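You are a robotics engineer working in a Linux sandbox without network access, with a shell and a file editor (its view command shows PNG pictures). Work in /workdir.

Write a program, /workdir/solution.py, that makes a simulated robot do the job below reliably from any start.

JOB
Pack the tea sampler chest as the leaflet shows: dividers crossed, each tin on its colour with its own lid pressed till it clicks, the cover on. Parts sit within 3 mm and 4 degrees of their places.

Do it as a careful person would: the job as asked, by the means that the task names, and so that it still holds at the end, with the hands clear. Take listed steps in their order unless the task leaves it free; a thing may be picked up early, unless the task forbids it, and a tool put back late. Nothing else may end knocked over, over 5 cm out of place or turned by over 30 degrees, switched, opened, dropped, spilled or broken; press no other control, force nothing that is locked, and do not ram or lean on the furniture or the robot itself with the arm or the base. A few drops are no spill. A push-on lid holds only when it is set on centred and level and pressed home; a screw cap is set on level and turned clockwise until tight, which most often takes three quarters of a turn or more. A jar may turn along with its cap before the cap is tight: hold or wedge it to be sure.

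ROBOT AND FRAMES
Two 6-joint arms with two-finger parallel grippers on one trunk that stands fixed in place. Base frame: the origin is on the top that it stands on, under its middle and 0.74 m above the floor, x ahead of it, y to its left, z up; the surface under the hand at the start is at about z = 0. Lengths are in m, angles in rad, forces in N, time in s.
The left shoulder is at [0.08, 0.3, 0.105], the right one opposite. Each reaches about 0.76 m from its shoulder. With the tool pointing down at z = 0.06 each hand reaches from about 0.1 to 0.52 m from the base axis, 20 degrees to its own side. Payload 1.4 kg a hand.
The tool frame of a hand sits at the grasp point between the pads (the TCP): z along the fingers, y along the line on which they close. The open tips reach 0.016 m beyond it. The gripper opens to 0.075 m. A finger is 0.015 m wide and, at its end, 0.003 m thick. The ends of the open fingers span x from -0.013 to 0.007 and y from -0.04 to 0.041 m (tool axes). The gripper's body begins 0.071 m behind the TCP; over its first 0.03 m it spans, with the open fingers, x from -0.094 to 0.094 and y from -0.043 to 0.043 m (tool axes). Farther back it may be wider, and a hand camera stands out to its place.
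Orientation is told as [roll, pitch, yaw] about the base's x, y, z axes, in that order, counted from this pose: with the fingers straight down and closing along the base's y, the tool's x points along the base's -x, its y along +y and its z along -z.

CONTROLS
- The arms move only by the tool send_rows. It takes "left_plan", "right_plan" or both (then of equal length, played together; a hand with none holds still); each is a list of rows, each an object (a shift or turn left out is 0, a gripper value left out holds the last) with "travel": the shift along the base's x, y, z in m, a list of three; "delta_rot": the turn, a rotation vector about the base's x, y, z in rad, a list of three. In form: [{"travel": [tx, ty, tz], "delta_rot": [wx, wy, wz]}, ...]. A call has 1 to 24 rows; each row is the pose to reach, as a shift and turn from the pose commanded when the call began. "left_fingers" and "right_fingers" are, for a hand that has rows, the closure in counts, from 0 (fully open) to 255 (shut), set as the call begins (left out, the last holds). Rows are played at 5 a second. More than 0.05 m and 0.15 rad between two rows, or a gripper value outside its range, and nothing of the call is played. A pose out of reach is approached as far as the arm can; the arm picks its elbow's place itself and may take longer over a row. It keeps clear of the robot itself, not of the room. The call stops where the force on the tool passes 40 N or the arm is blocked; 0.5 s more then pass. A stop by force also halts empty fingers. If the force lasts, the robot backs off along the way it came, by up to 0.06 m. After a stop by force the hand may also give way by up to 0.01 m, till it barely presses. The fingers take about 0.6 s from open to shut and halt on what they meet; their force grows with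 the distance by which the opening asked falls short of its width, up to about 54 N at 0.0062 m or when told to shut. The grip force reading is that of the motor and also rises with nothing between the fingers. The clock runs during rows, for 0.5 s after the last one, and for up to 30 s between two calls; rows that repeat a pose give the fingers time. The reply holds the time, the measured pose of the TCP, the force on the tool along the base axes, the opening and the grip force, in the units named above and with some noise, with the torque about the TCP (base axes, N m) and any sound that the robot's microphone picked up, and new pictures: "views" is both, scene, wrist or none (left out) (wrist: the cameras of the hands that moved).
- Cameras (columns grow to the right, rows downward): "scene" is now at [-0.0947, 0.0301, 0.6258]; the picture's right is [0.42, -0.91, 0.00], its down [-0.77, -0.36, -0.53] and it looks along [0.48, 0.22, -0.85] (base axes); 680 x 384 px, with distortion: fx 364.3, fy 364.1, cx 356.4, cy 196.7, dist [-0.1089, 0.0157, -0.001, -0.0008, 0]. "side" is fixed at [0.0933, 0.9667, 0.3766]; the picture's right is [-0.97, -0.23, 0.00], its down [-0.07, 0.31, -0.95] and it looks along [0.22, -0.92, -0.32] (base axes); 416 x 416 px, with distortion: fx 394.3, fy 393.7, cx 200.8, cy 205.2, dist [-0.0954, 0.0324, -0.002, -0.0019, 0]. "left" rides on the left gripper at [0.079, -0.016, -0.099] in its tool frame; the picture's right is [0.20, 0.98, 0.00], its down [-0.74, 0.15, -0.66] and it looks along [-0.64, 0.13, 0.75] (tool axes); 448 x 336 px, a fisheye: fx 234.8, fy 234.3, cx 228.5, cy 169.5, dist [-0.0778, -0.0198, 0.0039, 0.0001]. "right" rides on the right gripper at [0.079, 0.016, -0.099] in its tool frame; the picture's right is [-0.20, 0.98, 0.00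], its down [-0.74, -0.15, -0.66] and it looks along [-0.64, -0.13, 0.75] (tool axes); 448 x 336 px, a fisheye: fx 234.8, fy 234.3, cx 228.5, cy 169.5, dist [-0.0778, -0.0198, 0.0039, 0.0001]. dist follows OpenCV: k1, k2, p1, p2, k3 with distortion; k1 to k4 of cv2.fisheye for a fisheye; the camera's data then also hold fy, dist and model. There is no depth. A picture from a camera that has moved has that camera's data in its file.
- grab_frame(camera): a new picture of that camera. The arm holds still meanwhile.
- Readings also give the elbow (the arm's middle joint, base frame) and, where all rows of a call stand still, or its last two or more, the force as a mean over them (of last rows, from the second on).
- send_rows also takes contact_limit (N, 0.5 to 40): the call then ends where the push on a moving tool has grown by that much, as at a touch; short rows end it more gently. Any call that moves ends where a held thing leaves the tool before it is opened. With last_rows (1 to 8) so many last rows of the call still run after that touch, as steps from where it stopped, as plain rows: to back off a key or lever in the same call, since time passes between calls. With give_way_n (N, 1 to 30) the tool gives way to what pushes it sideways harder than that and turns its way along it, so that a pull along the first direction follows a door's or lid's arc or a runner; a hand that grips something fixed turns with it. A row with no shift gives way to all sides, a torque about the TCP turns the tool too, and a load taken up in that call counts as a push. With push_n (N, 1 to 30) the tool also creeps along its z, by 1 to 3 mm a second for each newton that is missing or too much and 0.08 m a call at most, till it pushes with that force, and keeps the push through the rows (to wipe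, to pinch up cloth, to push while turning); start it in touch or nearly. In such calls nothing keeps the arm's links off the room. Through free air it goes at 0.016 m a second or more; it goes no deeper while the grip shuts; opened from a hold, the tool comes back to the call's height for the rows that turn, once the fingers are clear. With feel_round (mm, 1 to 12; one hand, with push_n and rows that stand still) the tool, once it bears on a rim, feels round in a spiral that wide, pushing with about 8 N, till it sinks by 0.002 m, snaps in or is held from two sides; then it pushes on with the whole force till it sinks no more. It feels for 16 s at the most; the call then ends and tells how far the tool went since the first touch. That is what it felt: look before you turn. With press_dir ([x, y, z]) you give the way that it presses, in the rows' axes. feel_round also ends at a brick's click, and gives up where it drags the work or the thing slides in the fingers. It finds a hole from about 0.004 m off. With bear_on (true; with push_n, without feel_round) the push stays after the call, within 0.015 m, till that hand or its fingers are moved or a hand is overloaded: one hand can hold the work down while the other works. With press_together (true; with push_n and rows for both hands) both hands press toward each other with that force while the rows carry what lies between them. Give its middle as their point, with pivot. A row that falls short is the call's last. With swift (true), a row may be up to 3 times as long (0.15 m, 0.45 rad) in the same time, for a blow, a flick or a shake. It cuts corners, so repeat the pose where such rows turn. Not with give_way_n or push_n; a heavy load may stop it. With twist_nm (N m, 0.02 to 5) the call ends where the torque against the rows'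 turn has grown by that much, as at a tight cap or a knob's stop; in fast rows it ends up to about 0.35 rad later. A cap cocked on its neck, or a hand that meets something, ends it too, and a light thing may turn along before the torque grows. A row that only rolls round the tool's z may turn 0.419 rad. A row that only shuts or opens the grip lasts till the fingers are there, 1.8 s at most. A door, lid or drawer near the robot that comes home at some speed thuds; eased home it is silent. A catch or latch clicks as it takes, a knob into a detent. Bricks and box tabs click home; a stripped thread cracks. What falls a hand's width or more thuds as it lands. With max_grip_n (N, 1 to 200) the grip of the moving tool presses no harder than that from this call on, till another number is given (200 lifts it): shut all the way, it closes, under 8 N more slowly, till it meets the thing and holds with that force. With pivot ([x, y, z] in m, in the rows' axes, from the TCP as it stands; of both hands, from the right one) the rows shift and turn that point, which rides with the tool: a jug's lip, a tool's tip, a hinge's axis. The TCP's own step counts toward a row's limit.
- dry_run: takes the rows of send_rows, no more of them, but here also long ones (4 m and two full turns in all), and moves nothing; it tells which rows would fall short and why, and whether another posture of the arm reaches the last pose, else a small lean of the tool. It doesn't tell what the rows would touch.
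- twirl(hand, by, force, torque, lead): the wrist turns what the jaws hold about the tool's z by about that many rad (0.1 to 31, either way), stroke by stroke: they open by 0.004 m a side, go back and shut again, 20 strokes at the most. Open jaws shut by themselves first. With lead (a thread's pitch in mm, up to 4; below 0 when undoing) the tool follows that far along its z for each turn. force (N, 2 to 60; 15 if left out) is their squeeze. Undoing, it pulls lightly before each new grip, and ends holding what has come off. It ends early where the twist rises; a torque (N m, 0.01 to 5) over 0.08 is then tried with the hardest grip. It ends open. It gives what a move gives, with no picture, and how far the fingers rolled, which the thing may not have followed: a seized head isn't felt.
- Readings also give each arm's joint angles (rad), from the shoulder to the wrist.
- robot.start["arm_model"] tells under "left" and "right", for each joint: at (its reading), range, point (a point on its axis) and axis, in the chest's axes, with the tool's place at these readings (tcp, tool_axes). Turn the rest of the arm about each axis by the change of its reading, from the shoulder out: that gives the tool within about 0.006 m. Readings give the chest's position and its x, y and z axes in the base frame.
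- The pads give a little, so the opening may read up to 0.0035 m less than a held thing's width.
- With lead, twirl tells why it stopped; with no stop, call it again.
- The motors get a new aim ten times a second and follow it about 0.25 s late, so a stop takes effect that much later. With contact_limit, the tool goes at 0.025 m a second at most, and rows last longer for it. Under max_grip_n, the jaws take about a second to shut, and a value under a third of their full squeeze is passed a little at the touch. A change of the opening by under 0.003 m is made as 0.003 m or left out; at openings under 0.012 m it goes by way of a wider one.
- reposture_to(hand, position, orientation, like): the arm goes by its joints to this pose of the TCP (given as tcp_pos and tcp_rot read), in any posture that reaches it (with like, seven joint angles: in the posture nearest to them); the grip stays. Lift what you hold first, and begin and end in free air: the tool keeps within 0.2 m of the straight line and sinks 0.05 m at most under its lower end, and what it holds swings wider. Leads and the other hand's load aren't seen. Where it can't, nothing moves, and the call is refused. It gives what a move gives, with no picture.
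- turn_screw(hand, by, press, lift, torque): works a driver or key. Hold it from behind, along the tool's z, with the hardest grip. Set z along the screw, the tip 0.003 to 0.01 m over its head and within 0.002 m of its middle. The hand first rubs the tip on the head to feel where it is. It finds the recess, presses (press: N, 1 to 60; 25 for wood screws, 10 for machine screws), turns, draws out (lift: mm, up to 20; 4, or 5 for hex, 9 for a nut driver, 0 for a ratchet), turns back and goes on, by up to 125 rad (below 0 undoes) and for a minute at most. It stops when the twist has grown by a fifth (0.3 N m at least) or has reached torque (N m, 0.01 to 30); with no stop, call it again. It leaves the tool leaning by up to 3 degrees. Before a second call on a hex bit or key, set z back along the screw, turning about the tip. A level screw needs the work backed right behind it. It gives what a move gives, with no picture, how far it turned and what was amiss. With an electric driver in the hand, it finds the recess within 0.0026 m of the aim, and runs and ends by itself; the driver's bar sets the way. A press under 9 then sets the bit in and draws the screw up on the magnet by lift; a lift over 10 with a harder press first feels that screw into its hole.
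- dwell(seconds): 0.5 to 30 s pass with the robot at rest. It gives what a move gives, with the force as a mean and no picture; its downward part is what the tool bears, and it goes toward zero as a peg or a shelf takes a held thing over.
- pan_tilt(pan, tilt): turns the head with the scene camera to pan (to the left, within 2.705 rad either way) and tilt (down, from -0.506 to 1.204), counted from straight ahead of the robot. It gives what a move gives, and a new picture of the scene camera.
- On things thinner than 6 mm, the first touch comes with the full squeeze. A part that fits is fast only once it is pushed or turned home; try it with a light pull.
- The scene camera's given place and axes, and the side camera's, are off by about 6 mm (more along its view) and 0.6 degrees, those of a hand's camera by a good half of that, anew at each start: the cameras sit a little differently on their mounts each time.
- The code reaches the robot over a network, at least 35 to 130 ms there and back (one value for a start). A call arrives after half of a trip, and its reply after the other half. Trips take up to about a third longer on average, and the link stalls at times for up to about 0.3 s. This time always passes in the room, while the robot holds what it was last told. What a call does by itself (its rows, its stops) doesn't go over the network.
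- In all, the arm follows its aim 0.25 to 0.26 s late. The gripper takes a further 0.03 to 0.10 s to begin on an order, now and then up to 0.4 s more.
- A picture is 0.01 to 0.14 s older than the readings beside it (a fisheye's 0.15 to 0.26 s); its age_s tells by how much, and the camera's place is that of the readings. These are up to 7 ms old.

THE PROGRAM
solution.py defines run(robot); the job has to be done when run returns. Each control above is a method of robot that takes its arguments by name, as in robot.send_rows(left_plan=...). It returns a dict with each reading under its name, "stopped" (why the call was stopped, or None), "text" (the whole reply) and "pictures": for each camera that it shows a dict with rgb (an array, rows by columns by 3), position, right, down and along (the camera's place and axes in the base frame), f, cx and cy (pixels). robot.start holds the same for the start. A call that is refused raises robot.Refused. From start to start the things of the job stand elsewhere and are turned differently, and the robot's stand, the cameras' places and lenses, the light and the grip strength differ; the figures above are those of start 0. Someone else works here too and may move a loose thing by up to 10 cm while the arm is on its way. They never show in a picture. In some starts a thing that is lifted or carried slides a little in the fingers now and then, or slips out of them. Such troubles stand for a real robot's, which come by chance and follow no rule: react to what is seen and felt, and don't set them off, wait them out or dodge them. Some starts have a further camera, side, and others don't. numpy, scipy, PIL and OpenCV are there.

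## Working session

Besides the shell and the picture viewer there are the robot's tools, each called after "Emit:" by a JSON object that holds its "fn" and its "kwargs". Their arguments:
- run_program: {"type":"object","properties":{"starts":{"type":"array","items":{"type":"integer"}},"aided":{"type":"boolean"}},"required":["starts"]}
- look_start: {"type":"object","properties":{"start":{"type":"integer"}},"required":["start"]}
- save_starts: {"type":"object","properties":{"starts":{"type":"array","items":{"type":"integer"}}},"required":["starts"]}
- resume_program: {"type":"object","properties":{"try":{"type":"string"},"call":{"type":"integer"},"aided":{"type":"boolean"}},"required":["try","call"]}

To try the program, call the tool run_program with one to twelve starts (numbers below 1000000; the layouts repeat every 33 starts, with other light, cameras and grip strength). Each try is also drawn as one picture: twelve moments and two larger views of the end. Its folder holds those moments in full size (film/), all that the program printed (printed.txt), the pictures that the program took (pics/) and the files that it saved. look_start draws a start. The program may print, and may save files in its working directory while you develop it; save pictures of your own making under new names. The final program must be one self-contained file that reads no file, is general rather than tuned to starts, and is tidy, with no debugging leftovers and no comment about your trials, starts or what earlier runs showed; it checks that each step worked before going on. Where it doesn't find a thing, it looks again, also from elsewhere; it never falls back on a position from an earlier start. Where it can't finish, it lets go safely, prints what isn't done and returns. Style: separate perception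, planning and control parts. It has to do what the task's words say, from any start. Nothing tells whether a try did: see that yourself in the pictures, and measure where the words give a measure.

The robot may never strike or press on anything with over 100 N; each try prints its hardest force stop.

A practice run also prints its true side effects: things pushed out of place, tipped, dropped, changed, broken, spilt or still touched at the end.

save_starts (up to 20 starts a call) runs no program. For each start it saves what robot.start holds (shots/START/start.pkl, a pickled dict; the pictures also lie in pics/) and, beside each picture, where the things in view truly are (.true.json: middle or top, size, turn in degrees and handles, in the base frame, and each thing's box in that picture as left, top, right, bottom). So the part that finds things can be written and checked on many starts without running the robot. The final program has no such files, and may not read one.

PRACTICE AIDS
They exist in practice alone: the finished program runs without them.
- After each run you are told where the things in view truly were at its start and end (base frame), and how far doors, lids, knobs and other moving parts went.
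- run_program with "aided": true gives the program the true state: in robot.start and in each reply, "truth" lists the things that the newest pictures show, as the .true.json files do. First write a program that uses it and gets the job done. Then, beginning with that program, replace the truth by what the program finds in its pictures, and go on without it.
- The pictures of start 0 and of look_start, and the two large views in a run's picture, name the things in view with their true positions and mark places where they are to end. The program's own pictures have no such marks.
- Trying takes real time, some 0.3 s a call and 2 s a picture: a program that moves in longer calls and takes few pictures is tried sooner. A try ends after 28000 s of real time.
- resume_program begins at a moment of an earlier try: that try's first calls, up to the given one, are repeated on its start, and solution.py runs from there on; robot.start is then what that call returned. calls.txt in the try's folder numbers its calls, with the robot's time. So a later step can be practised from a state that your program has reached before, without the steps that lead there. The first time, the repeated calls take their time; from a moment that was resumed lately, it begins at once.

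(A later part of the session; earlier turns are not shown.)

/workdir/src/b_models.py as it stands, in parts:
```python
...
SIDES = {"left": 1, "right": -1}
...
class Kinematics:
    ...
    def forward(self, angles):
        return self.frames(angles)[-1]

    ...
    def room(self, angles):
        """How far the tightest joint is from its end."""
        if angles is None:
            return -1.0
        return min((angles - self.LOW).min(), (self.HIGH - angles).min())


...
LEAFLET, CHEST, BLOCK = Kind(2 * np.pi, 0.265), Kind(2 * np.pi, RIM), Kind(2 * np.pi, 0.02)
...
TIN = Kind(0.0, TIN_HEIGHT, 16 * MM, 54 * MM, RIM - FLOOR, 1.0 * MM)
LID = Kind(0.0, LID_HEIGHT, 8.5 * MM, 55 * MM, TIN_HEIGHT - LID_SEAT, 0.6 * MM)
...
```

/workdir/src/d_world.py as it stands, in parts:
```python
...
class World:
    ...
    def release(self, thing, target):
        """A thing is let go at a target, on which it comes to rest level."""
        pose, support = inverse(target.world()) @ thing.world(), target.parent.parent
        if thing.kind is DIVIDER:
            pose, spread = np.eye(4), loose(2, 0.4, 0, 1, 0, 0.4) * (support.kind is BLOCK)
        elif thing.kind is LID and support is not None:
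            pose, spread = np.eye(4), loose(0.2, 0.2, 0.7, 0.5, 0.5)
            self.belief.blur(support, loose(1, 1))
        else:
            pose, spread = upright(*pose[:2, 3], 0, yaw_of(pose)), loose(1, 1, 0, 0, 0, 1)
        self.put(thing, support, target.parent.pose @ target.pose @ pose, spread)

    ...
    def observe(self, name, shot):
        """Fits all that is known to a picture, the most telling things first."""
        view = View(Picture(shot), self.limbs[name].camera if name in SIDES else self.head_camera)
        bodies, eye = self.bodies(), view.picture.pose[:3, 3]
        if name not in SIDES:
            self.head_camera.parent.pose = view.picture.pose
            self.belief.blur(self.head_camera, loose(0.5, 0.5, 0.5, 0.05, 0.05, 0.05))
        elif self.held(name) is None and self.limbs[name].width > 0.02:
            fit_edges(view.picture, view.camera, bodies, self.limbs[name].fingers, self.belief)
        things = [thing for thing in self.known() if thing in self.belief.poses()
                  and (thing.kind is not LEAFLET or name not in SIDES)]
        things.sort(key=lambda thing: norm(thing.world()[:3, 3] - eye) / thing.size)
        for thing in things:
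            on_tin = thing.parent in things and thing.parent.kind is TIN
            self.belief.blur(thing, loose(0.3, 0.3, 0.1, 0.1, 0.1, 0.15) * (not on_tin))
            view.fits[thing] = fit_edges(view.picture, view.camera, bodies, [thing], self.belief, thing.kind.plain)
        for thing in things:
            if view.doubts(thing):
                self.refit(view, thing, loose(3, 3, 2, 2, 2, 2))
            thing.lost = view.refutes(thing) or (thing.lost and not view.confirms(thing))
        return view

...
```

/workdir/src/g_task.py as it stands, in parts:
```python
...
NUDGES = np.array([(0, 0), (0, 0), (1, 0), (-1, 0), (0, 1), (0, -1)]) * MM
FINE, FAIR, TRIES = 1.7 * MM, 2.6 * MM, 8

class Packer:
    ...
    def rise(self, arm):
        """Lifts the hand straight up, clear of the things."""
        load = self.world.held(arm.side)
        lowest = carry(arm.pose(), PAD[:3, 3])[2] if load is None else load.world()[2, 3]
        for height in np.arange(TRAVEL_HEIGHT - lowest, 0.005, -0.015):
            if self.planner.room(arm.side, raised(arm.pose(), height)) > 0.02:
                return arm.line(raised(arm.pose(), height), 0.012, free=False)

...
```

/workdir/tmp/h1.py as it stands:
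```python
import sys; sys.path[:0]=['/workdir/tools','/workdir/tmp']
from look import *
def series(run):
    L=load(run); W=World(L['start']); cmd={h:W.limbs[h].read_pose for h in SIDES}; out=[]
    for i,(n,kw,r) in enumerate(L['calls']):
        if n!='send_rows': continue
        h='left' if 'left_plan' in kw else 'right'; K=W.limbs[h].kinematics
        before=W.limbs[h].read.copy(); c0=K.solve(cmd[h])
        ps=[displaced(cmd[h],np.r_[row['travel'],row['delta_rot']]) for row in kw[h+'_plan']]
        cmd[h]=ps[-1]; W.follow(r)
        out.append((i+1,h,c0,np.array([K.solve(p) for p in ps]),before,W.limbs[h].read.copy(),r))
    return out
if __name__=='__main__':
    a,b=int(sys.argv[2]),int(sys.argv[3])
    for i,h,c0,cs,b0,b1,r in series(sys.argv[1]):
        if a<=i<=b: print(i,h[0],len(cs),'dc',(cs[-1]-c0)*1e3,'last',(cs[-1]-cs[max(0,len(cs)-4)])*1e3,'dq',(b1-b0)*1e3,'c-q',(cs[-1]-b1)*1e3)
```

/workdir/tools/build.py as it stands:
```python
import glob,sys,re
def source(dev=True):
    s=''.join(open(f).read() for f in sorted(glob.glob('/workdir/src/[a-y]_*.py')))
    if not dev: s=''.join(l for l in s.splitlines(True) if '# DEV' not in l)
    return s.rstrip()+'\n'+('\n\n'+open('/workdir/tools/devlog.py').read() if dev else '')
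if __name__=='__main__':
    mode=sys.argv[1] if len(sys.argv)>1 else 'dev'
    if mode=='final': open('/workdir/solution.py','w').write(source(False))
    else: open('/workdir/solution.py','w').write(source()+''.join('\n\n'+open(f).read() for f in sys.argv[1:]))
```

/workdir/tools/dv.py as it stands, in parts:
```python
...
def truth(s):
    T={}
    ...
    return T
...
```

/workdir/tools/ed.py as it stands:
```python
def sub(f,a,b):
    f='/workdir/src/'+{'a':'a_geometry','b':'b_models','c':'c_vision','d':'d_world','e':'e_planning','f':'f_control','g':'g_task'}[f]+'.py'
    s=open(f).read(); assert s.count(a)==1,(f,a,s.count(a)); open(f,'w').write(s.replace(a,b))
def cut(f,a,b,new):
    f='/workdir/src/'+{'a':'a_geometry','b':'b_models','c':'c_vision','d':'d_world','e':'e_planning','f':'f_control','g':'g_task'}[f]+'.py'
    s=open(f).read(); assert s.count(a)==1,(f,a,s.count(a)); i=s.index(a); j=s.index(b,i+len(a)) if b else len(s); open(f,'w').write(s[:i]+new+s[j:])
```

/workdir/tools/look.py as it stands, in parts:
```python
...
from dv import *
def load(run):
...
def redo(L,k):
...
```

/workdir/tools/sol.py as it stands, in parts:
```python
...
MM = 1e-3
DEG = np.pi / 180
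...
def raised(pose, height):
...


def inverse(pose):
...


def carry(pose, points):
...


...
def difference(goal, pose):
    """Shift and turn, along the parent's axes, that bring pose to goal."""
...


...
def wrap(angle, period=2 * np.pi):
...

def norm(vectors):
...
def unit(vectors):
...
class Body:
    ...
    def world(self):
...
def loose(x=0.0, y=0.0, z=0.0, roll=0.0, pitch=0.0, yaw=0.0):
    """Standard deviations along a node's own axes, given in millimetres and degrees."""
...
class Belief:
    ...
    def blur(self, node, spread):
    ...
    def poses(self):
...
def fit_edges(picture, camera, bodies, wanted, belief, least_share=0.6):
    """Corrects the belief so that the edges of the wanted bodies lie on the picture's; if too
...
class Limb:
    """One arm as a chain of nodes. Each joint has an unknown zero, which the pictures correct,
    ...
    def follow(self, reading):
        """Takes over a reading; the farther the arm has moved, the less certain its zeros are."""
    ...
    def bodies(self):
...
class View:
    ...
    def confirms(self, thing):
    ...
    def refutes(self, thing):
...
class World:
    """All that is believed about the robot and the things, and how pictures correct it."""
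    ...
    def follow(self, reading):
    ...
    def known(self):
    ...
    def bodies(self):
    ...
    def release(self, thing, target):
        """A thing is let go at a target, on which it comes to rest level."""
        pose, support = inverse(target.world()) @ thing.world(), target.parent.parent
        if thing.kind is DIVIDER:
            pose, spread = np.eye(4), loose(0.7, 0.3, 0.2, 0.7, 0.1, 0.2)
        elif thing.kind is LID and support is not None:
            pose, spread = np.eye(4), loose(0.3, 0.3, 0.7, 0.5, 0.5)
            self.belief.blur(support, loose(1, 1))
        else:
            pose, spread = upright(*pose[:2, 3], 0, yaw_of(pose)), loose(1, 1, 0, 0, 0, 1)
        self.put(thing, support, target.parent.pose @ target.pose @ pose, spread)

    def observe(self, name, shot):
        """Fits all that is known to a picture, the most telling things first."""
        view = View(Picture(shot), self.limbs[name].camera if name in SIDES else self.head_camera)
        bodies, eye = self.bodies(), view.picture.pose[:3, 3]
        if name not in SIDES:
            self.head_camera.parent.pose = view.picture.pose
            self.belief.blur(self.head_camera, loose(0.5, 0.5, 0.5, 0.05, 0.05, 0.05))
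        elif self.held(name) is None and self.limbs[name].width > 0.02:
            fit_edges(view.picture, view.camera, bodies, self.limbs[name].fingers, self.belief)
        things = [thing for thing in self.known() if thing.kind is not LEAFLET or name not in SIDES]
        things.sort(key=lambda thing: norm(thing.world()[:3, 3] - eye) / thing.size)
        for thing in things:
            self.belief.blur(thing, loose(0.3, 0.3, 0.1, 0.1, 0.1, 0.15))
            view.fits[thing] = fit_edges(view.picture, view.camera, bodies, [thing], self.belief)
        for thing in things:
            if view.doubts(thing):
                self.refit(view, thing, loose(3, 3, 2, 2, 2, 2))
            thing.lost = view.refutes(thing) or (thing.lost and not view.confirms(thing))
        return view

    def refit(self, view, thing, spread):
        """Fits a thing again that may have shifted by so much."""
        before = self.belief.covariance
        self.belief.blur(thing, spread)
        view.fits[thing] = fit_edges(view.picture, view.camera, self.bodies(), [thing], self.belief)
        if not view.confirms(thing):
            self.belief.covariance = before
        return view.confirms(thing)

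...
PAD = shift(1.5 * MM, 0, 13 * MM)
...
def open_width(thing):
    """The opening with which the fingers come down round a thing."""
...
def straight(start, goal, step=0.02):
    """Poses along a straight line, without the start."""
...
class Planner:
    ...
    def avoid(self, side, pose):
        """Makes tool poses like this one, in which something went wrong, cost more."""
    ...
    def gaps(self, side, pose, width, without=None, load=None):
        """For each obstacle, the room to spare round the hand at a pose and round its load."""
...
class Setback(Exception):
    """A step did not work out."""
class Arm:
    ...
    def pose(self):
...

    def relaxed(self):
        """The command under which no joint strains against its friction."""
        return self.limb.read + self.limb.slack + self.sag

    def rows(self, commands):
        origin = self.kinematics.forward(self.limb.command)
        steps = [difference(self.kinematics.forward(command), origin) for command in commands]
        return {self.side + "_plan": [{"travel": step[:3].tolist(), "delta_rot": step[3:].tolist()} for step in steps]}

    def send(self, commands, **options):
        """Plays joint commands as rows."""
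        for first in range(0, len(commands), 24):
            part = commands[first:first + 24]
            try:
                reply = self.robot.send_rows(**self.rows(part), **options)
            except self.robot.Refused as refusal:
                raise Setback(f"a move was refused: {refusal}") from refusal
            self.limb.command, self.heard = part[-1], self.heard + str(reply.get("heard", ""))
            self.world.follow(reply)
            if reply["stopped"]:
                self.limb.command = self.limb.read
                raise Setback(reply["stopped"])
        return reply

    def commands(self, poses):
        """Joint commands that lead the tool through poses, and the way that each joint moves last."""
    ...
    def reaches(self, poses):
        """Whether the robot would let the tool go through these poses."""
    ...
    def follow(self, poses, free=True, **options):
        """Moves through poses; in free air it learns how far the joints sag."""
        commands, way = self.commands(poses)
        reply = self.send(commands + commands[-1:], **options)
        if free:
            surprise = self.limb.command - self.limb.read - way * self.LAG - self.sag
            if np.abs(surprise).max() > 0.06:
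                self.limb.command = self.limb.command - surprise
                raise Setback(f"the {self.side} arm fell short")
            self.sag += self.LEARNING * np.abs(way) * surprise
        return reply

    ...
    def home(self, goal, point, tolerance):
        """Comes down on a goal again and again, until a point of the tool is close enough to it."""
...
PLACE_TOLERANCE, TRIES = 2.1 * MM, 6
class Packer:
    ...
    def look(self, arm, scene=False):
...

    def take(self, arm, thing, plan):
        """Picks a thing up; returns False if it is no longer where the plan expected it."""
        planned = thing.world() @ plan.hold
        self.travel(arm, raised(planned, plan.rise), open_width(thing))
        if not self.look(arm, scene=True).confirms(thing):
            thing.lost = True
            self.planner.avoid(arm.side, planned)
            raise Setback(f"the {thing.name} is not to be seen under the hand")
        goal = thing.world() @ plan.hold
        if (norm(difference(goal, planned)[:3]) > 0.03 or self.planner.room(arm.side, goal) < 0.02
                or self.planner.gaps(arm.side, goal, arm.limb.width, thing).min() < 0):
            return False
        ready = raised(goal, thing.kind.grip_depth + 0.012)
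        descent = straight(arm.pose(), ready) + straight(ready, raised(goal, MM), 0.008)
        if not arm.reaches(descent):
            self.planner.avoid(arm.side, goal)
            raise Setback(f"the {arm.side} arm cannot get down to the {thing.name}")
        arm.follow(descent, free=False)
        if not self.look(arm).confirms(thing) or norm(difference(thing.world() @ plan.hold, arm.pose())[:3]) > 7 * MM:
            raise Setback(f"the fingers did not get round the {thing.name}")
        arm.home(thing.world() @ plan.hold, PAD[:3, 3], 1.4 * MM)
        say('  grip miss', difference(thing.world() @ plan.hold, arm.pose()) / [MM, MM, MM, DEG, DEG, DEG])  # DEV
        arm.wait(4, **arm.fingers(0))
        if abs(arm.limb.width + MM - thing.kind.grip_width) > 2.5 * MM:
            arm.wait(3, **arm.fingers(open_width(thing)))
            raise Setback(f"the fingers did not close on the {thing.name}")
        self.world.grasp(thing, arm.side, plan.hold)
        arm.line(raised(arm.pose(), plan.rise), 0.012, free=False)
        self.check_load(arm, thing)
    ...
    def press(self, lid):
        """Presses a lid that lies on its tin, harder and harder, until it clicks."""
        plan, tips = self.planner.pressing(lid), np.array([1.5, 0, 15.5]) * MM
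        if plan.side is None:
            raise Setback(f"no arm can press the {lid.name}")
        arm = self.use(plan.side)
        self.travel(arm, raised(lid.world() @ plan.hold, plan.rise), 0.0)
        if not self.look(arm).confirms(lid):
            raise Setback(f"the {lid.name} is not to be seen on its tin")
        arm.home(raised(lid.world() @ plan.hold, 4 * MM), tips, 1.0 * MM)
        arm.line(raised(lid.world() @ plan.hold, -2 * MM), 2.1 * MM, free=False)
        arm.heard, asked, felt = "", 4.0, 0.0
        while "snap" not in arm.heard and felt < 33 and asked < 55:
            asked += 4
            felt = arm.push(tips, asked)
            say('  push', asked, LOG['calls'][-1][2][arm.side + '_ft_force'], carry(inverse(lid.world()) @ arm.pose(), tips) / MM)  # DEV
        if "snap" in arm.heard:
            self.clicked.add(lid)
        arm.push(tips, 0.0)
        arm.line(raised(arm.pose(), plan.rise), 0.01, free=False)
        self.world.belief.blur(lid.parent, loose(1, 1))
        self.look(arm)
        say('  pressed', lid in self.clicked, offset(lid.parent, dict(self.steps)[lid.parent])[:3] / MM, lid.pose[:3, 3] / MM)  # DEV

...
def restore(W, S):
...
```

```bash
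cd /workdir && grep -v ' home \| look ' runs/018_start30/notes.txt | cut -c1-170 | sed -n '20,400p' | grep -v 'truth\|lower' | head -170
```

```text
[52/19]   down [ 0.5  0.2  0.2 -0.2 -0.1  0.1]
[56/20]   left [0. 0. 0. 0. 0. 0.] False
[56/20] red tin right 20 2.8 seat
[65/23]   grip miss [ 0.8  0.4 -2.3  0.  -0.1 -0.2]
[74/28]   aim [ 0.6  0.2 37.9] [ 0.5  0.2 37.9 -0.2  0.8 -0.3]
[80/29]   set [ 0.6 -0.2 -0. ] [ 0.3 -1.1 -0.2  0.1  0.4  0.1]
[84/30]   set [-0.   0.2  1.3] [0.1 0.1 0.6 0.2 0.3 0.2]
[84/30]   down [0.1 0.1 0.6 0.2 0.3 0.2]
[88/31]   left [-0.6 -0.6  0.   0.   0.   0.2] False
[88/31] yellow tin right 20 2.4 seat
[94/34] SETBACK yellow tin the fingers did not get round it
[95/34] yellow tin right 20 2.5 seat
[101/37]   grip miss [ 0.8 -0.1  0.8 -0.2 -0.6  0.3]
[112/42]   aim [ 0.4  0.3 34.7] [ 0.5  0.  34.5  0.  -0.3 -0. ]
[117/43]   set [ 0.5 -0.3 -0.5] [ 0.2 -0.6 -0.1 -0.1 -0.2  0. ]
[117/43]   down [ 0.2 -0.6 -0.1 -0.1 -0.2  0. ]
[121/44]   left [-0.1 -1.8  0.   0.   0.   0. ] False
[121/44] yellow tin right 20 4.7 seat
[127/47] SETBACK yellow tin the fingers did not get round it
[128/47] green tin right 20 2.6 seat
[135/50]   grip miss [-0.9  0.3 -0.7 -0.3  0.2  0.1]
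[147/55]   aim [-0.5  0.  35. ] [-1.6 -1.7 34.9 -0.2  0.3  0.3]
[149/56]   aim [-0.4  0.4 37.3] [-0.6  0.1 37.6  0.1  0.1  0.3]
[153/57]   set [-0.4 -0.6 -0.3] [ 0.8 -0.4 -0.2  0.1  0.5  0.2]
[155/58]   set [-0.6  0.2 -0.3] [-0.9 -0.3  0.1 -0.4  0.   0.5]
[155/58]   down [-0.9 -0.3  0.1 -0.4  0.   0.5]
[159/59]   left [-1.  -0.5  0.   0.   0.   0.5] False
[159/59] blue tin right 20 3.6 seat
[166/62]   grip miss [-0.3 -0.2 -0.1  0.1  0.1 -0.1]
[176/67]   aim [-0.  -0.3 36.8] [-0.4 -0.2 35.8  0.  -0.   0.1]
[182/68]   set [-0.4 -0.  -0.2] [-0.2 -0.2 -0.3  0.1 -0.1  0.1]
[182/68]   down [-0.2 -0.2 -0.3  0.1 -0.1  0.1]
[186/69]   left [-0.6 -0.6  0.   0.   0.   0.1] False
[186/69] red lid right 20 0.7 seat
[192/72]   grip miss [ 0.4  0.8 -1.5  0.3 -0.   0.1]
[204/77]   aim [-0.6 -0.3 12.4] [-2.1 -3.  10.6 -0.3  0.3  0.1]
[208/78]   aim [ 0.3  0.2 13.6] [-1.7 -2.3 12.  -0.5  0.5  0.2]
[211/79]   aim [ 0.4  0.5 13.1] [-0.5 -0.6 12.2 -0.1  0.1  0.2]
[213/79]   down [ 0.5  0.8  0.3  0.2 -0.   0.2]
[217/80]   left [ 0.   0.   0.2 -0.1  0.2 -0. ] False
[223/81]   push 8.0 [-0.9, -1.2, 6.5] [ 0.8  0.8 16.4]
[224/81]   push 12.0 [-0.3, 0.9, 11.4] [ 0.1  0.6 15.6]
[225/81]   push 16.0 [-1.0, -0.3, 17.4] [ 0.   0.6 14.5]
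[226/81]       TEXT heard: snap
[226/81]   push 20.0 [-1.4, 0.2, 21.0] [-1.   0.5 12.9]
[229/82]   pressed True [-1.3 -1.   0. ] [ 0.   0.  48.3]
[229/82] yellow lid left 20 0.8 seat
[240/85]   grip miss [-0.2  0.8  2.4 -0.3 -0.4  0.4]
[250/90]   aim [ 0.   0.3 13.1] [-0.2  0.8 12.9 -0.1 -0.1 -0.1]
[252/90]   down [ 0.3  0.2 -0.8 -0.2 -0.3 -0.1]
[256/91]   left [0.  0.  0.1 0.1 0.2 0. ] False
[262/92]   push 8.0 [0.2, -0.9, 10.0] [ 0.4  0.2 14. ]
[263/92]   push 12.0 [-1.0, 0.3, 13.0] [ 0.3  0.3 13.8]
[264/92]   push 16.0 [0.0, 0.5, 18.4] [-0.1  0.5 12.7]
[265/92]       TEXT heard: snap
[265/92]   push 20.0 [0.6, -0.5, 22.3] [ 0.4  0.3 11.6]
[268/93]   pressed True [-1.1 -0.9  0. ] [ 0.7  0.6 49.3]
[268/93] green lid left 20 0.8 seat
[275/96]   grip miss [ 0.2  1.2  0.8 -0.2  0.2  0.5]
[285/101]   aim [ 0.1  0.4 12.9] [ 0.1  0.5 13.2  0.1  0.3  0.1]
[287/101]   down [0.2 0.4 0.3 0.1 0.3 0.1]
[291/102]   left [0.1 0.  0.6 0.1 0.2 0. ] False
[299/103]   push 8.0 [0.7, -0.1, 7.7] [ 0.4 -0.1 15.6]
[300/103]   push 12.0 [-1.0, 0.7, 11.8] [ 0.5  0.5 15.2]
[301/103]   push 16.0 [-0.2, 0.5, 16.4] [ 0.4  0.6 14.8]
[302/103]       TEXT heard: snap
[302/103]   push 20.0 [0.3, 0.5, 21.9] [ 0.5  0.4 13.2]
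[305/104]   pressed True [-1.8 -0.3  0. ] [ 0.2  0.  48.6]
[305/104] blue lid left 20 1.2 seat
[313/107]   grip miss [-0.4  0.6 -0.3  0.1  0.1 -0.1]
[324/112]   aim [-0.3  0.  13.7] [ 0.1  0.4 14.   0.2 -0.3 -0. ]
[326/112]   down [ 0.6 -0.3 -0.7  0.2 -0.3 -0. ]
[330/113]   left [0.  0.  0.2 0.3 0.2 0. ] False
[336/114]   survey []
[339/115]   survey []
[346/117]   survey []
[353/119]   survey []
[354/119]       dry right hand would fall short: row 15, 16, 17, 18 (row 15: joint 6 at its end (1 is at the shoulder); short by 0.005 m and 3.089 rad; another posture of
[354/119] SETBACK green tin the right arm has no free way
[357/120]   survey []
[360/121]   survey []
[367/123]   survey []
[374/125]   survey []
[375/125]       dry right hand would fall short: row 15, 16, 17, 18 (row 15: joint 6 at its end (1 is at the shoulder); short by 0.005 m and 3.089 rad; another posture of
[375/125] SETBACK green tin the right arm has no free way
[378/126]   survey []
[381/127]   survey []
[388/129]   survey []
[395/131]   survey []
[396/131]       dry right hand would fall short: row 15, 16, 17, 18 (row 15: joint 6 at its end (1 is at the shoulder); short by 0.005 m and 3.107 rad; another posture of
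[396/131] SETBACK green tin the right arm has no free way
[399/132]   survey []
[402/133]   survey []
[409/135]   survey []
[416/137]   survey []
[417/137]       dry right hand would fall short: row 15, 16, 17, 18 (row 15: joint 6 at its end (1 is at the shoulder); short by 0.005 m and 3.107 rad; another posture of
[417/137] SETBACK green tin the right arm has no free way
[420/138]   survey []
[423/139]   survey []
[430/141]   survey []
[437/143]   survey []
[438/143]       dry right hand would fall short: row 15, 16, 17, 18 (row 15: joint 6 at its end (1 is at the shoulder); short by 0.005 m and 3.089 rad; another posture of
[438/143] SETBACK green tin the right arm has no free way
[441/144]   survey []
[444/145]   survey []
[451/147]   survey []
[458/149]   survey []
[459/149]       dry right hand would fall short: row 15, 16, 17, 18 (row 15: joint 6 at its end (1 is at the shoulder); short by 0.005 m and 3.089 rad; another posture of
[459/149] SETBACK green tin the right arm has no free way
[462/150]   survey []
[465/151]   survey []
[472/153]   survey []
[479/155]   survey []
[480/155]       dry right hand would fall short: row 15, 16, 17, 18 (row 15: joint 6 at its end (1 is at the shoulder); short by 0.005 m and 3.107 rad; another posture of
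[480/155] SETBACK green tin the right arm has no free way
```

View /workdir/runs/018_start1/film.png

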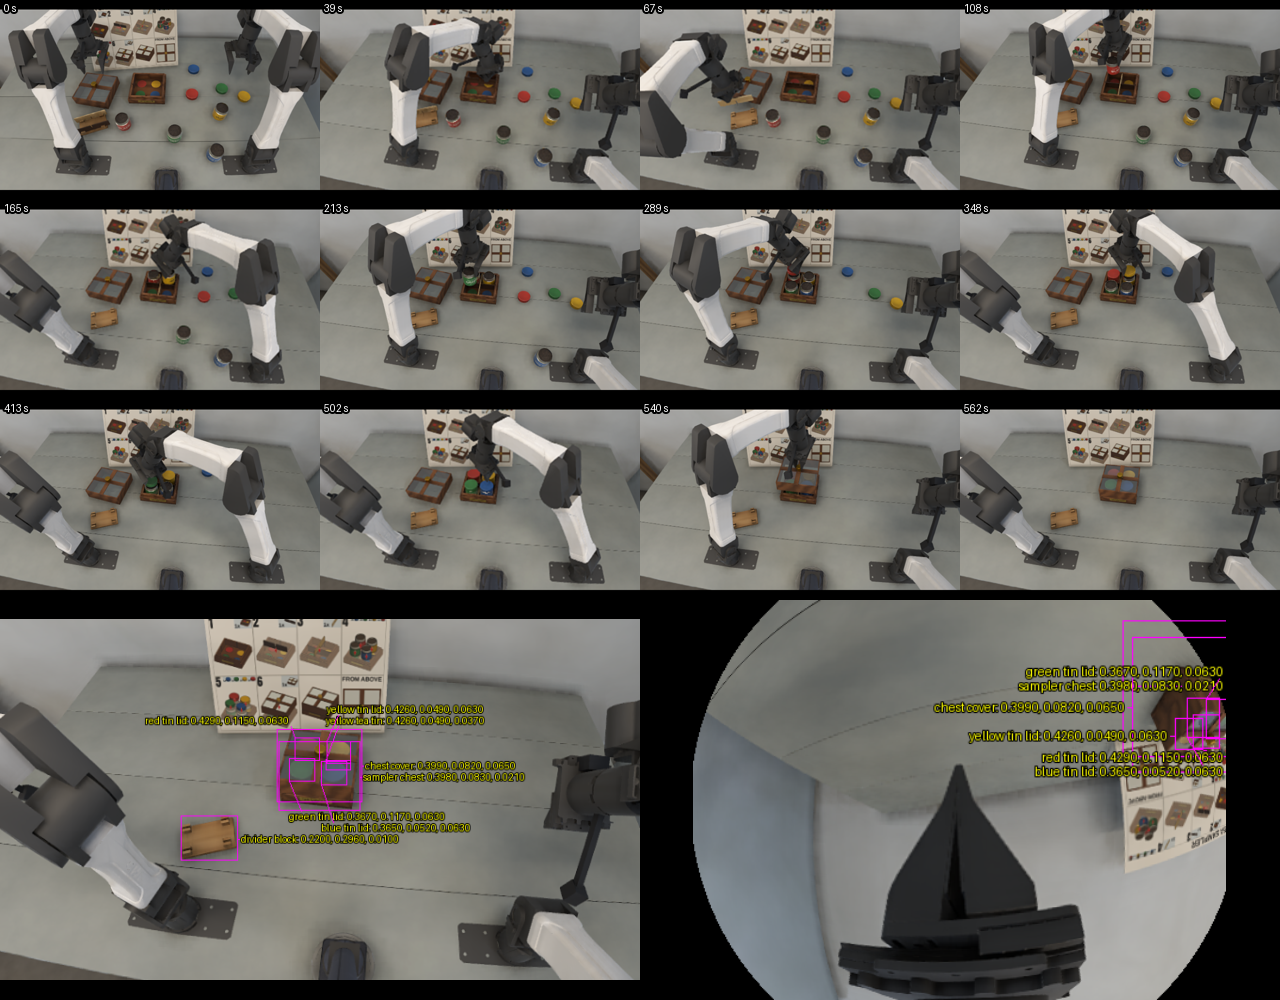

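```bash
cd /workdir && grep -E '^\[(9[0-4]|12[0-7]|20[0-9]|21[01]|3[0-3][0-9])/' runs/018_start30/notes.txt | grep -v 'push\|lower' | cut -c1-200; python3 tmp/h1.py 018_start30 200 211
```

```text
[91/32]       look scene lea=135/141 che=387/434 cov=573/680 blo=183/200 bt=107/121 rt=64/69 yt=112/124 bl=76/91 gt=118/124 gl=68/88 rl=75/90 yl=93/93
[91/33]       look right che=43/49 yt=104/119 bt=105/128 gt=131/134 yl=60/61
[94/34]       look right yt!1/128 rl=26/31 bt=79/82 gt=124/132
[94/34]       truth yt [53.2 -3.7  0. ] yaw 0 tilt 0/0
[94/34] SETBACK yellow tin the fingers did not get round it
[121/44]       look right che=298/313 cov=384/527 yt=74/93 rt=45/57 blo=91/140 gl=81/90 yl=69/78
[121/44]   left [-0.1 -1.8  0.   0.   0.   0. ] False
[121/44] yellow tin right 20 4.7 seat
[124/45]       look scene lea=70/78 che=337/381 cov=567/678 blo=182/200 bt=112/120 yt=54/72 rt=62/69 bl=73/91 gt=24/24 gl=79/89 rl=77/90 yl=63/65
[124/46]       look right che=271/284 cov=296/431 yt=74/91 blo=158/211 rt=71/78 gl=34/40 yl=78/90
[127/47]       look right che=271/292 cov=228/318 yt=64/90 rt=21/30 blo=142/216 gl=13/20 yl=32/33
[127/47] SETBACK yellow tin the fingers did not get round it
[200/76]       look right che=86/90 cov=260/326 bt=13/16 gt=69/99 yt=82/106 blo=170/213 rt=54/59 rl=69/89 yl=45/49
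[200/76]       truth rl [ 1.3  0.9 -0. ] yaw 0 tilt 0/1
[200/76]     home 0 [-3.3  0.2 -3.5]
[201/76]     home 1 [ 0.9  0.  -0.3]
[202/76]     home 2 [-0.2 -0.7  0.3]
[203/76]     home 3 [0.6 0.3 0.6]
[204/77]       look right che=91/99 cov=243/322 bt=15/19 gt=65/96 yt=75/103 blo=162/212 rt=37/42 rl=68/89 yl=46/46
[204/77]       truth rl [1.1 1.2 0.1] yaw 0 tilt 0/1
[204/77]   aim [-0.6 -0.3 12.4] [-2.1 -3.  10.6 -0.3  0.3  0.1]
[204/77]     home 0 [2.1 3.  2.4]
[205/77]     home 1 [-0.4 -0.4 -1.6]
[206/77]     home 2 [ 0.8  1.3 -2. ]
[207/77]     home 3 [-0.3 -0.2 -0.6]
[208/78]       look right che=93/100 cov=253/323 bt=15/19 gt=64/98 yt=82/104 blo=168/212 rt=41/45 rl=67/89 yl=43/47
[208/78]       truth rl [ 0.5 -0.   0.5] yaw 0 tilt 1/1
[208/78]   aim [ 0.3  0.2 13.6] [-1.7 -2.3 12.  -0.5  0.5  0.2]
[208/78]     home 0 [1.7 2.3 1. ]
[209/78]     home 1 [-0.4 -0.6 -1. ]
[210/78]     home 2 [-0.4 -0.5 -0.1]
[211/79]       look right che=91/95 cov=256/327 bt=15/18 gt=65/100 yt=80/104 blo=174/212 rt=43/47 rl=68/89 yl=43/49
[211/79]       truth rl [ 0.6 -0.5 -0.3] yaw 0 tilt 0/1
[211/79]   aim [ 0.4  0.5 13.1] [-0.5 -0.6 12.2 -0.1  0.1  0.2]
[302/103]       TEXT heard: snap
[305/104]       look left che=269/310 cov=440/482 blo=14/17 gt=20/28 gl=44/67 bt=71/86 rt!3/7 rl=39/44 yl=22/37 bl=26/29
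[305/104]   pressed True [-1.8 -0.3  0. ] [ 0.2  0.  48.6]
[305/104] blue lid left 20 1.2 seat
[308/105]       look scene lea=133/142 cov=90/119 blo=52/54 bl=20/20
[308/106]       look left bl=80/92
[311/107]       look left bl=84/92
[311/107]     home 0 [-1.3  0.6 -1.7]
[312/107]     home 1 [-0.6  1.6 -1.8]
[313/107]     home 2 [-0.4  0.6 -0.3]
[313/107]   grip miss [-0.4  0.6 -0.3  0.1  0.1 -0.1]
[316/108]       look left bl=66/70
[316/108]       truth bl [0.9 0.7 0.1] yaw 0 tilt 0/0
[319/109]       look scene lea=70/78 che=161/209 cov=303/363 blo=182/200 bt=45/60 bl=38/41 gl=23/27 rl=30/30
[319/110]       look left che=167/188 cov=165/188 gt!13/47 bl=80/86 bt=61/80 gl=59/83 yt!9/21 rl=61/69 yl=23/35
[319/110]       truth bl [ 0.1 -0.2  0.1] yaw 0 tilt 1/1
[321/111]       look left che=180/191 cov=160/186 gt!14/51 gl=61/85 bt=47/69 bl=68/85 yt!9/19 rl=59/70 yl=30/40
[321/111]       truth bl [-0.2 -0.5 -0.1] yaw 0 tilt 0/0
[321/111]     home 0 [-0.3 -0.9 -4.4]
[322/111]     home 1 [ 0.1 -1.4 -0.7]
[323/111]     home 2 [ 0.3 -0.  -0.7]
[324/112]       look left che=184/193 cov=157/181 gt!13/51 gl=59/85 bt=44/61 bl=77/85 yt!6/20 rl=56/70 yl=28/43
[324/112]       truth bl [-0.4 -0.2 -0.5] yaw 0 tilt 0/1
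[324/112]   aim [-0.3  0.  13.7] [ 0.1  0.4 14.   0.2 -0.3 -0. ]
[326/112]   down [ 0.6 -0.3 -0.7  0.2 -0.3 -0. ]
[330/113]       look left che=171/192 cov=176/199 gt!13/46 bt!18/34 gl=58/81 bl=69/83 yt!11/20 rl=56/70 yl=49/64
[330/113]   left [0.  0.  0.2 0.3 0.2 0. ] False
[336/114]       look scene lea=133/141 che=229/297 cov=568/680 blo=180/200 bt=24/24 bl=66/73 gl=60/75 yl=58/72 rl=58/70
[336/114]   survey []
[339/115]       look scene lea=151/160 che=273/310 cov=563/684 blo=179/200 bl=65/74 gl=58/74 yl=53/71 rl=60/71
[339/115]   survey []
200 r 1 dc [-13.06  15.15  -9.97   5.71   0.63   9.56] last [0. 0. 0. 0. 0. 0.] dq [-3.91  0.24  2.36  0.62 -1.69 -0.21] c-q [ 0.09 -5.61 -1.44 -1.68  0.71  1.88]
201 r 4 dc [ 13.57 -18.08  35.87 -22.1   -0.    -0.21] last [  0.    -1.51  18.38 -30.87  -0.    -0.  ] dq [ 11.08  -6.87  23.24 -11.52   1.17   1.64] c-q [  2.58 -16.82  11.19 -12.25  -0.46   0.03]
202 r 4 dc [-16.02  -0.18   0.91  -1.68   0.     0.  ] last [ -0.   -23.51  34.38 -30.87   0.     0.  ] dq [ -6.73  -1.72   6.08 -10.32  -0.73  -0.03] c-q [ -6.71 -15.28   6.02  -3.61   0.27   0.06]
203 r 4 dc [ 8.38  0.51 -1.52  2.45 -0.   -0.  ] last [ -0.   -23.51  34.38 -30.87   0.     0.  ] dq [ 2.19 -2.76  5.23  0.6  -0.06 -1.24] c-q [ -0.52 -12.02  -0.73  -1.76   0.34   1.3 ]
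204 r 1 dc [ 0.    8.58 -2.58  3.68 -0.   -0.  ] last [0. 0. 0. 0. 0. 0.] dq [-0.47 -3.64 11.68 -1.23  1.55  2.08] c-q [ -0.05   0.21 -14.99   3.16  -1.21  -0.78]
205 r 4 dc [-0.   -4.2  -6.01  0.66  0.22  0.  ] last [  0.   -23.55  34.45 -30.9    0.     0.  ] dq [  0.3    1.2  -15.47  -1.52  -2.47  -1.58] c-q [-0.35 -5.19 -5.54  5.34  1.48  0.8 ]
206 r 4 dc [ 0.    3.7  -4.09  4.16 -0.   -0.  ] last [  0.   -23.55  34.45 -30.9   -0.    -0.  ] dq [  1.97   4.25 -10.18  16.75   1.85   1.51] c-q [-2.32 -5.75  0.55 -7.25 -0.37 -0.71]
207 r 4 dc [ 0.    1.99 -0.02 -2.53 -0.   -0.  ] last [  0.   -23.55  34.45 -30.9   -0.    -0.  ] dq [ 0.13  8.56 -8.43 -0.12 -0.04 -0.12] c-q [ -2.45 -12.32   8.96  -9.66  -0.32  -0.59]
208 r 1 dc [ -0.    13.14 -13.03  10.73   0.     0.  ] last [0. 0. 0. 0. 0. 0.] dq [-0.94  0.9   2.42  5.59  1.26  0.57] c-q [-1.5  -0.07 -6.49 -4.51 -1.58 -1.16]
209 r 4 dc [ -0.   -11.68  11.09 -12.6    0.6    0.  ] last [ -0.   -12.58  34.52 -30.93   0.     0.  ] dq [ 1.18  0.21 -5.89 -8.06 -2.53 -2.51] c-q [ -2.69 -11.96  10.49  -9.05   1.54   1.35]
210 r 4 dc [ 0.    0.03  2.62 -1.25 -0.   -0.  ] last [  0.   -12.04  34.52 -30.93  -0.    -0.  ] dq [-0.92 -0.73  4.79 -4.12  0.3   0.87] c-q [ -1.77 -11.19   8.32  -6.19   1.24   0.48]
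211 r 1 dc [ 0.   11.18 -9.06  6.41 -0.   -0.  ] last [0. 0. 0. 0. 0. 0.] dq [ 0.23 -1.59  5.73 -1.13  0.25 -0.33] c-q [-2.    1.58 -6.47  1.35  0.99  0.81]
```

```bash
cd /workdir && python3 tmp/h1.py 018_start30 122 128; S=1.6 C=3 python3 tools/look.py 018_start30 47 111 113 && python3 - <<'E'
import sys; sys.path[:0]=['/workdir/tools','/workdir/tmp']
from look import *
L=load('018_start30')
for k in (46,47):
    W=restore(World(L['start']),L['looks'][k-1][4]);print(carry(inverse(W.things['yellow tin'].world())@W.limbs['right'].tool.world(),PAD[:3,3])/MM,W.limbs['right'].width)
print(L['calls'][125][2]['text'][-700:])
E
```

```text
123 r 5 dc [  12.67  -22.15 -132.45  106.58  -79.12 -259.95] last [  1.82  -0.   -46.42  36.89 -24.89 -83.81] dq [   5.19  -20.49 -113.76   90.91  -72.89 -248.84] c-q [  7.16  -3.47 -30.72  23.26  -5.3  -10.63]
124 r 1 dc [-10.81   4.77  15.15 -12.86   7.01  11.93] last [0. 0. 0. 0. 0. 0.] dq [ -4.94   2.32 -10.48  10.25   0.49   2.95] c-q [ 1.29 -1.02 -5.09  0.15  1.23 -1.65]
126 r 8 dc [   9.59   20.73  296.57 -297.33    0.    -11.54] last [  0.     6.77  44.11 -50.88   0.    -0.  ] dq [   8.11    9.3   280.72 -290.9    -0.51   -7.72] c-q [ 2.78 10.41 10.75 -6.28  1.74 -5.47]
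127 r 1 dc [ -6.42  -9.11 -26.33  16.68  -0.02   6.77] last [0. 0. 0. 0. 0. 0.] dq [ -3.88   2.67 -16.26  13.69   0.63   1.78] c-q [ 0.24 -1.37  0.69 -3.29  1.09 -0.48]
128 r 4 dc [   0.    -16.77 -124.1   128.96    0.     -0.  ] last [  0.    -4.3  -68.39  72.69  -0.    -0.  ] dq [  -0.23   -4.52 -112.07  120.49   -0.89    0.55] c-q [  0.46 -13.62 -11.34   5.18   1.98  -1.03]
47 che=271/292 cov=228/318 yt=64/90 rt=21/30 blo=142/216 gl=13/20 yl=32/33
111 che=180/191 cov=160/186 gt!14/51 gl=61/85 bt=47/69 bl=68/85 yt!9/19 rl=59/70 yl=30/40
113 che=171/192 cov=176/199 gt!13/46 bt!18/34 gl=58/81 bl=69/83 yt!11/20 rl=56/70 yl=49/64
[ -1.49  -0.47 121.08] 0.0646
[-0.37 -1.89 48.82] 0.0646
 1.311]
left_ft_force: [0.2, 0.2, 0.5]
left_torque: [0.05, -0.01, 0.0]
left_width: 0.0139
left_grasp_force: 0.1
left_joint angles: [-1.309, -0.155, 0.0, 1.665, 1.159, 1.552, 0.0]
left_elbow: [0.055, 0.28, 0.3662]
right_tcp_pos: [0.3436, 0.0127, 0.07]
right_tcp_rot: [-0.035, -0.341, 1.096]
right_ft_force: [0.6, -0.6, 0.9]
right_torque: [-0.04, 0.0, 0.0]
right_width: 0.0646
right_grasp_force: 0.1
right_joint angles: [0.84, 0.44, 0.0, 1.501, 0.862, 1.518, -0.243]
right_elbow: [0.1489, -0.201, 0.3439]
right joints allow a turn about the tool's z of: [2.269, -1.745]
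chest position: [-0.0, 0.0001, 0.105]
chest axes: [[1.0, 0.0, 0.0], [0.0, 1.0, 0.0], [0.0, 0.0, 1.0]]
head pan, tilt: [0.099, 0.979]
```

View /workdir/tmp/m.png

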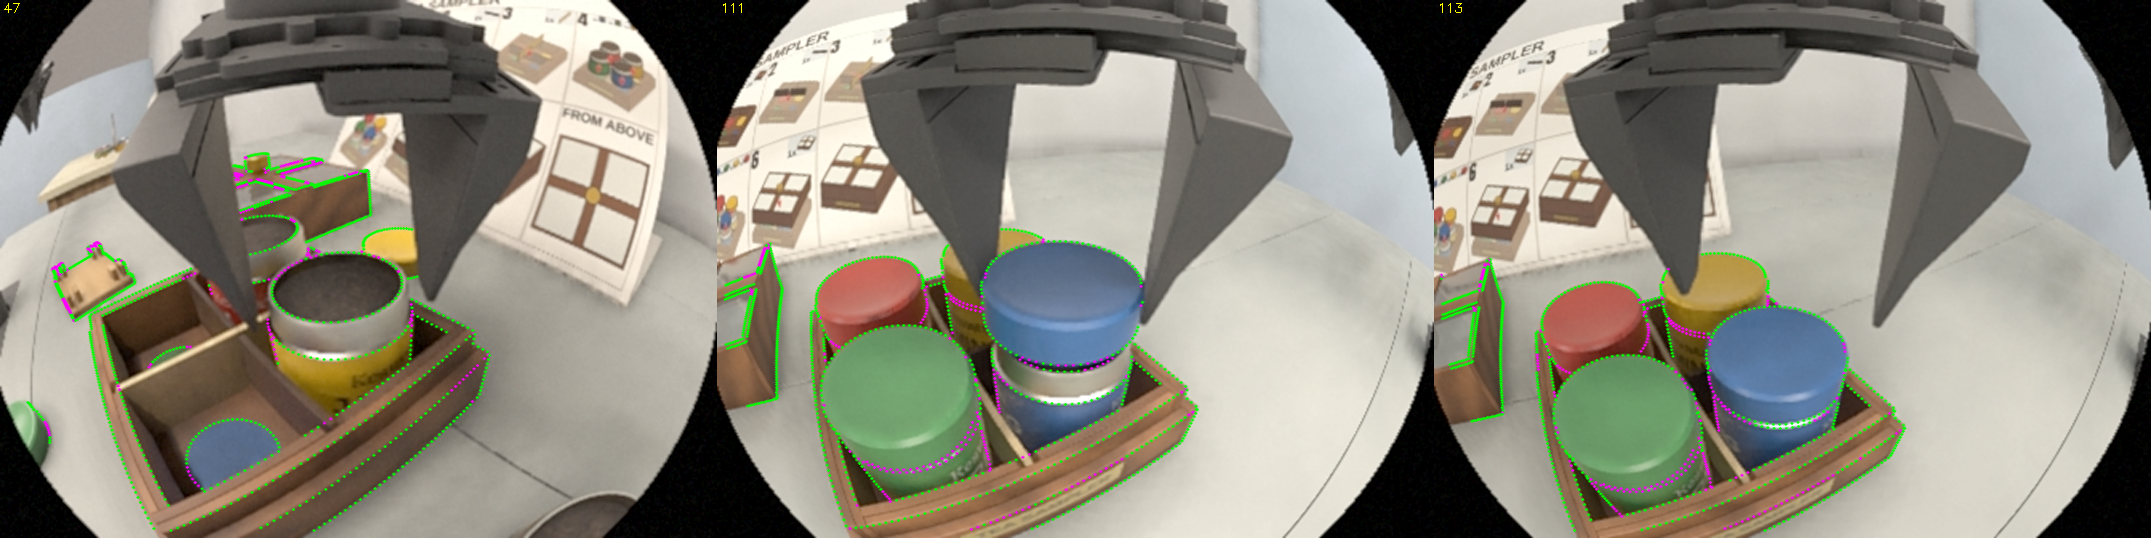

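```bash
cd /workdir && grep -h 'dry' runs/018_start1/notes.txt | cut -c1-250; python3 - <<'E'
import sys; sys.path[:0]=['/workdir/tools']
from dv import *
print([(s,int(wrap((truth(s)['chest cover']['yaw']-truth(s)['sampler chest']['yaw'])*DEG)/DEG),int(truth(s)['sampler chest']['yaw'])) for s in range(33) if 'chest cover' in truth(s)])
E
cd tools && python3 - <<'E'
from ed import *
cut('f','    def relaxed','    def send','''    def relaxed(self):
        """The last command, but with the joints that bear no weight in the middle of their play."""
        return np.where(Limb.PLAY > 0, self.limb.read + self.limb.slack + self.sag, self.limb.command)

    def rows(self, commands):
        origin, rows, last = self.kinematics.forward(self.limb.command), [], np.zeros(3)
        for command in commands:
            travel, twist = np.split(difference(self.kinematics.forward(command), origin), 2)
            last = min((twist, twist - 2 * np.pi * unit(twist)), key=lambda option: norm(option - last))
            rows.append({"travel": travel.tolist(), "delta_rot": last.tolist()})
        return {self.side + "_plan": rows}

''')
sub('f','''        reply = self.send(commands + commands[-1:], **options)
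''','''        reply = self.send(commands + commands[-1:] * (1 + (len(commands) > 4)), **options)
''')
sub('f','self.sag += self.LEARNING * np.abs(way) * surprise','self.sag += self.LEARNING * np.abs(way) * np.clip(surprise, -0.01, 0.01)')
sub('d','''            pose, spread = np.eye(4), loose(0.2, 0.2, 0.7, 0.5, 0.5)''','''            pose, spread = np.eye(4), loose(0, 0, 0.7, 0.5, 0.5)''')
cut('d','        things = [thing for thing in self.known() if thing in self.belief.poses()','        for thing in things:\n            if view.doubts','''        lidded = [thing.parent for thing in self.known() if thing.kind is LID]
        things = [thing for thing in self.known() if thing in self.belief.poses() and thing not in lidded
                  and (thing.kind is not LEAFLET or name not in SIDES)]
        things.sort(key=lambda thing: norm(thing.world()[:3, 3] - eye) / thing.size)
        for thing in things:
            self.unsettle(thing, loose(0.3, 0.3, 0.1, 0.1, 0.1, 0.15))
            view.fits[thing] = fit_edges(view.picture, view.camera, bodies, [thing], self.belief, thing.kind.plain)
''')
cut('d','    def refit','        if not view.confirms(thing):\n            self.belief.cov','''    def unsettle(self, thing, spread):
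        """Allows that a thing has shifted by so much; a lid on a tin shifts with the tin."""
        on_tin = isinstance(thing.parent, Thing) and thing.parent.kind is TIN
        self.belief.blur(thing.parent if on_tin else thing, spread)

    def refit(self, view, thing, spread):
        """Fits a thing again that may have shifted by so much."""
        before = self.belief.covariance
        self.unsettle(thing, spread)
        view.fits[thing] = fit_edges(view.picture, view.camera, self.bodies(), [thing], self.belief)
''')
sub('d','''            self.belief.blur(support, loose(1, 1))
''','''            self.unsettle(support, loose(1, 1))
''')
sub('g','self.world.belief.blur(lid.parent, loose(1, 1))','self.world.unsettle(lid, loose(1, 1))')
sub('g','FINE, FAIR, TRIES = 1.7 * MM','FINE, FAIR, TRIES = 2.0 * MM')
cut('g','    def take(self','        arm.home(thing.world() @ plan.hold, PAD','''    def take(self, arm, thing, plan):
        """Picks a thing up; returns False if it is no longer where the plan expected it."""
        goal = thing.world() @ plan.hold
        self.travel(arm, raised(goal, plan.rise), open_width(thing))
        for scene, height, step in ((True, thing.kind.grip_depth + 0.012, 0.02), (False, MM, 0.008)):
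            self.look(arm, scene)
            before, goal = goal, thing.world() @ plan.hold
            if (thing.lost or norm(difference(goal, before)[:3]) > 0.015 or self.planner.room(arm.side, goal) < 0.02
                    or self.planner.gaps(arm.side, goal, arm.limb.width, thing).min() < -MM):
                self.rise(arm)
                return False
            descent = straight(arm.pose(), raised(goal, height), step)
            if scene and not arm.reaches(descent + [goal]):
                self.planner.avoid(arm.side, goal)
                raise Setback(f"the {arm.side} arm cannot get down to it")
            arm.follow(descent, free=scene)
        if self.look(arm).refutes(thing) or norm(difference(thing.world() @ plan.hold, arm.pose())[:3]) > 8 * MM:
            raise Setback("the fingers did not get round it")
''')
E
cd .. && python3 tools/build.py
```

```text
[156/56]       dry left hand would fall short: row 6, 7 (row 6: the arm would meet the robot's body; short by 0.009 m and 0.017 rad; no clear posture reaches the last po
[(0, -91, -175), (1, -9, -92), (2, 8, -89), (3, 20, -110), (4, -4, -86), (5, -180, -78), (6, 6, -92), (7, -73, -6), (8, -171, -89), (9, -76, 164), (10, 135, 130), (11, -20, -69), (12, 155, 120), (13, -13, -86), (14, 175, 85), (15, 176, 89), (16, -89, -173), (17, -24, -68), (18, 4, -98), (19, 72, 15), (20, -2, -156), (21, 6, -81), (22, 158, -12), (23, 9, 89), (24, 91, 173), (25, -13, -87), (26, -8, -92), (27, 81, -179), (28, -78, -16), (29, -152, 82), (30, 2, -88), (31, 10, 171), (32, -4, -85)]
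```

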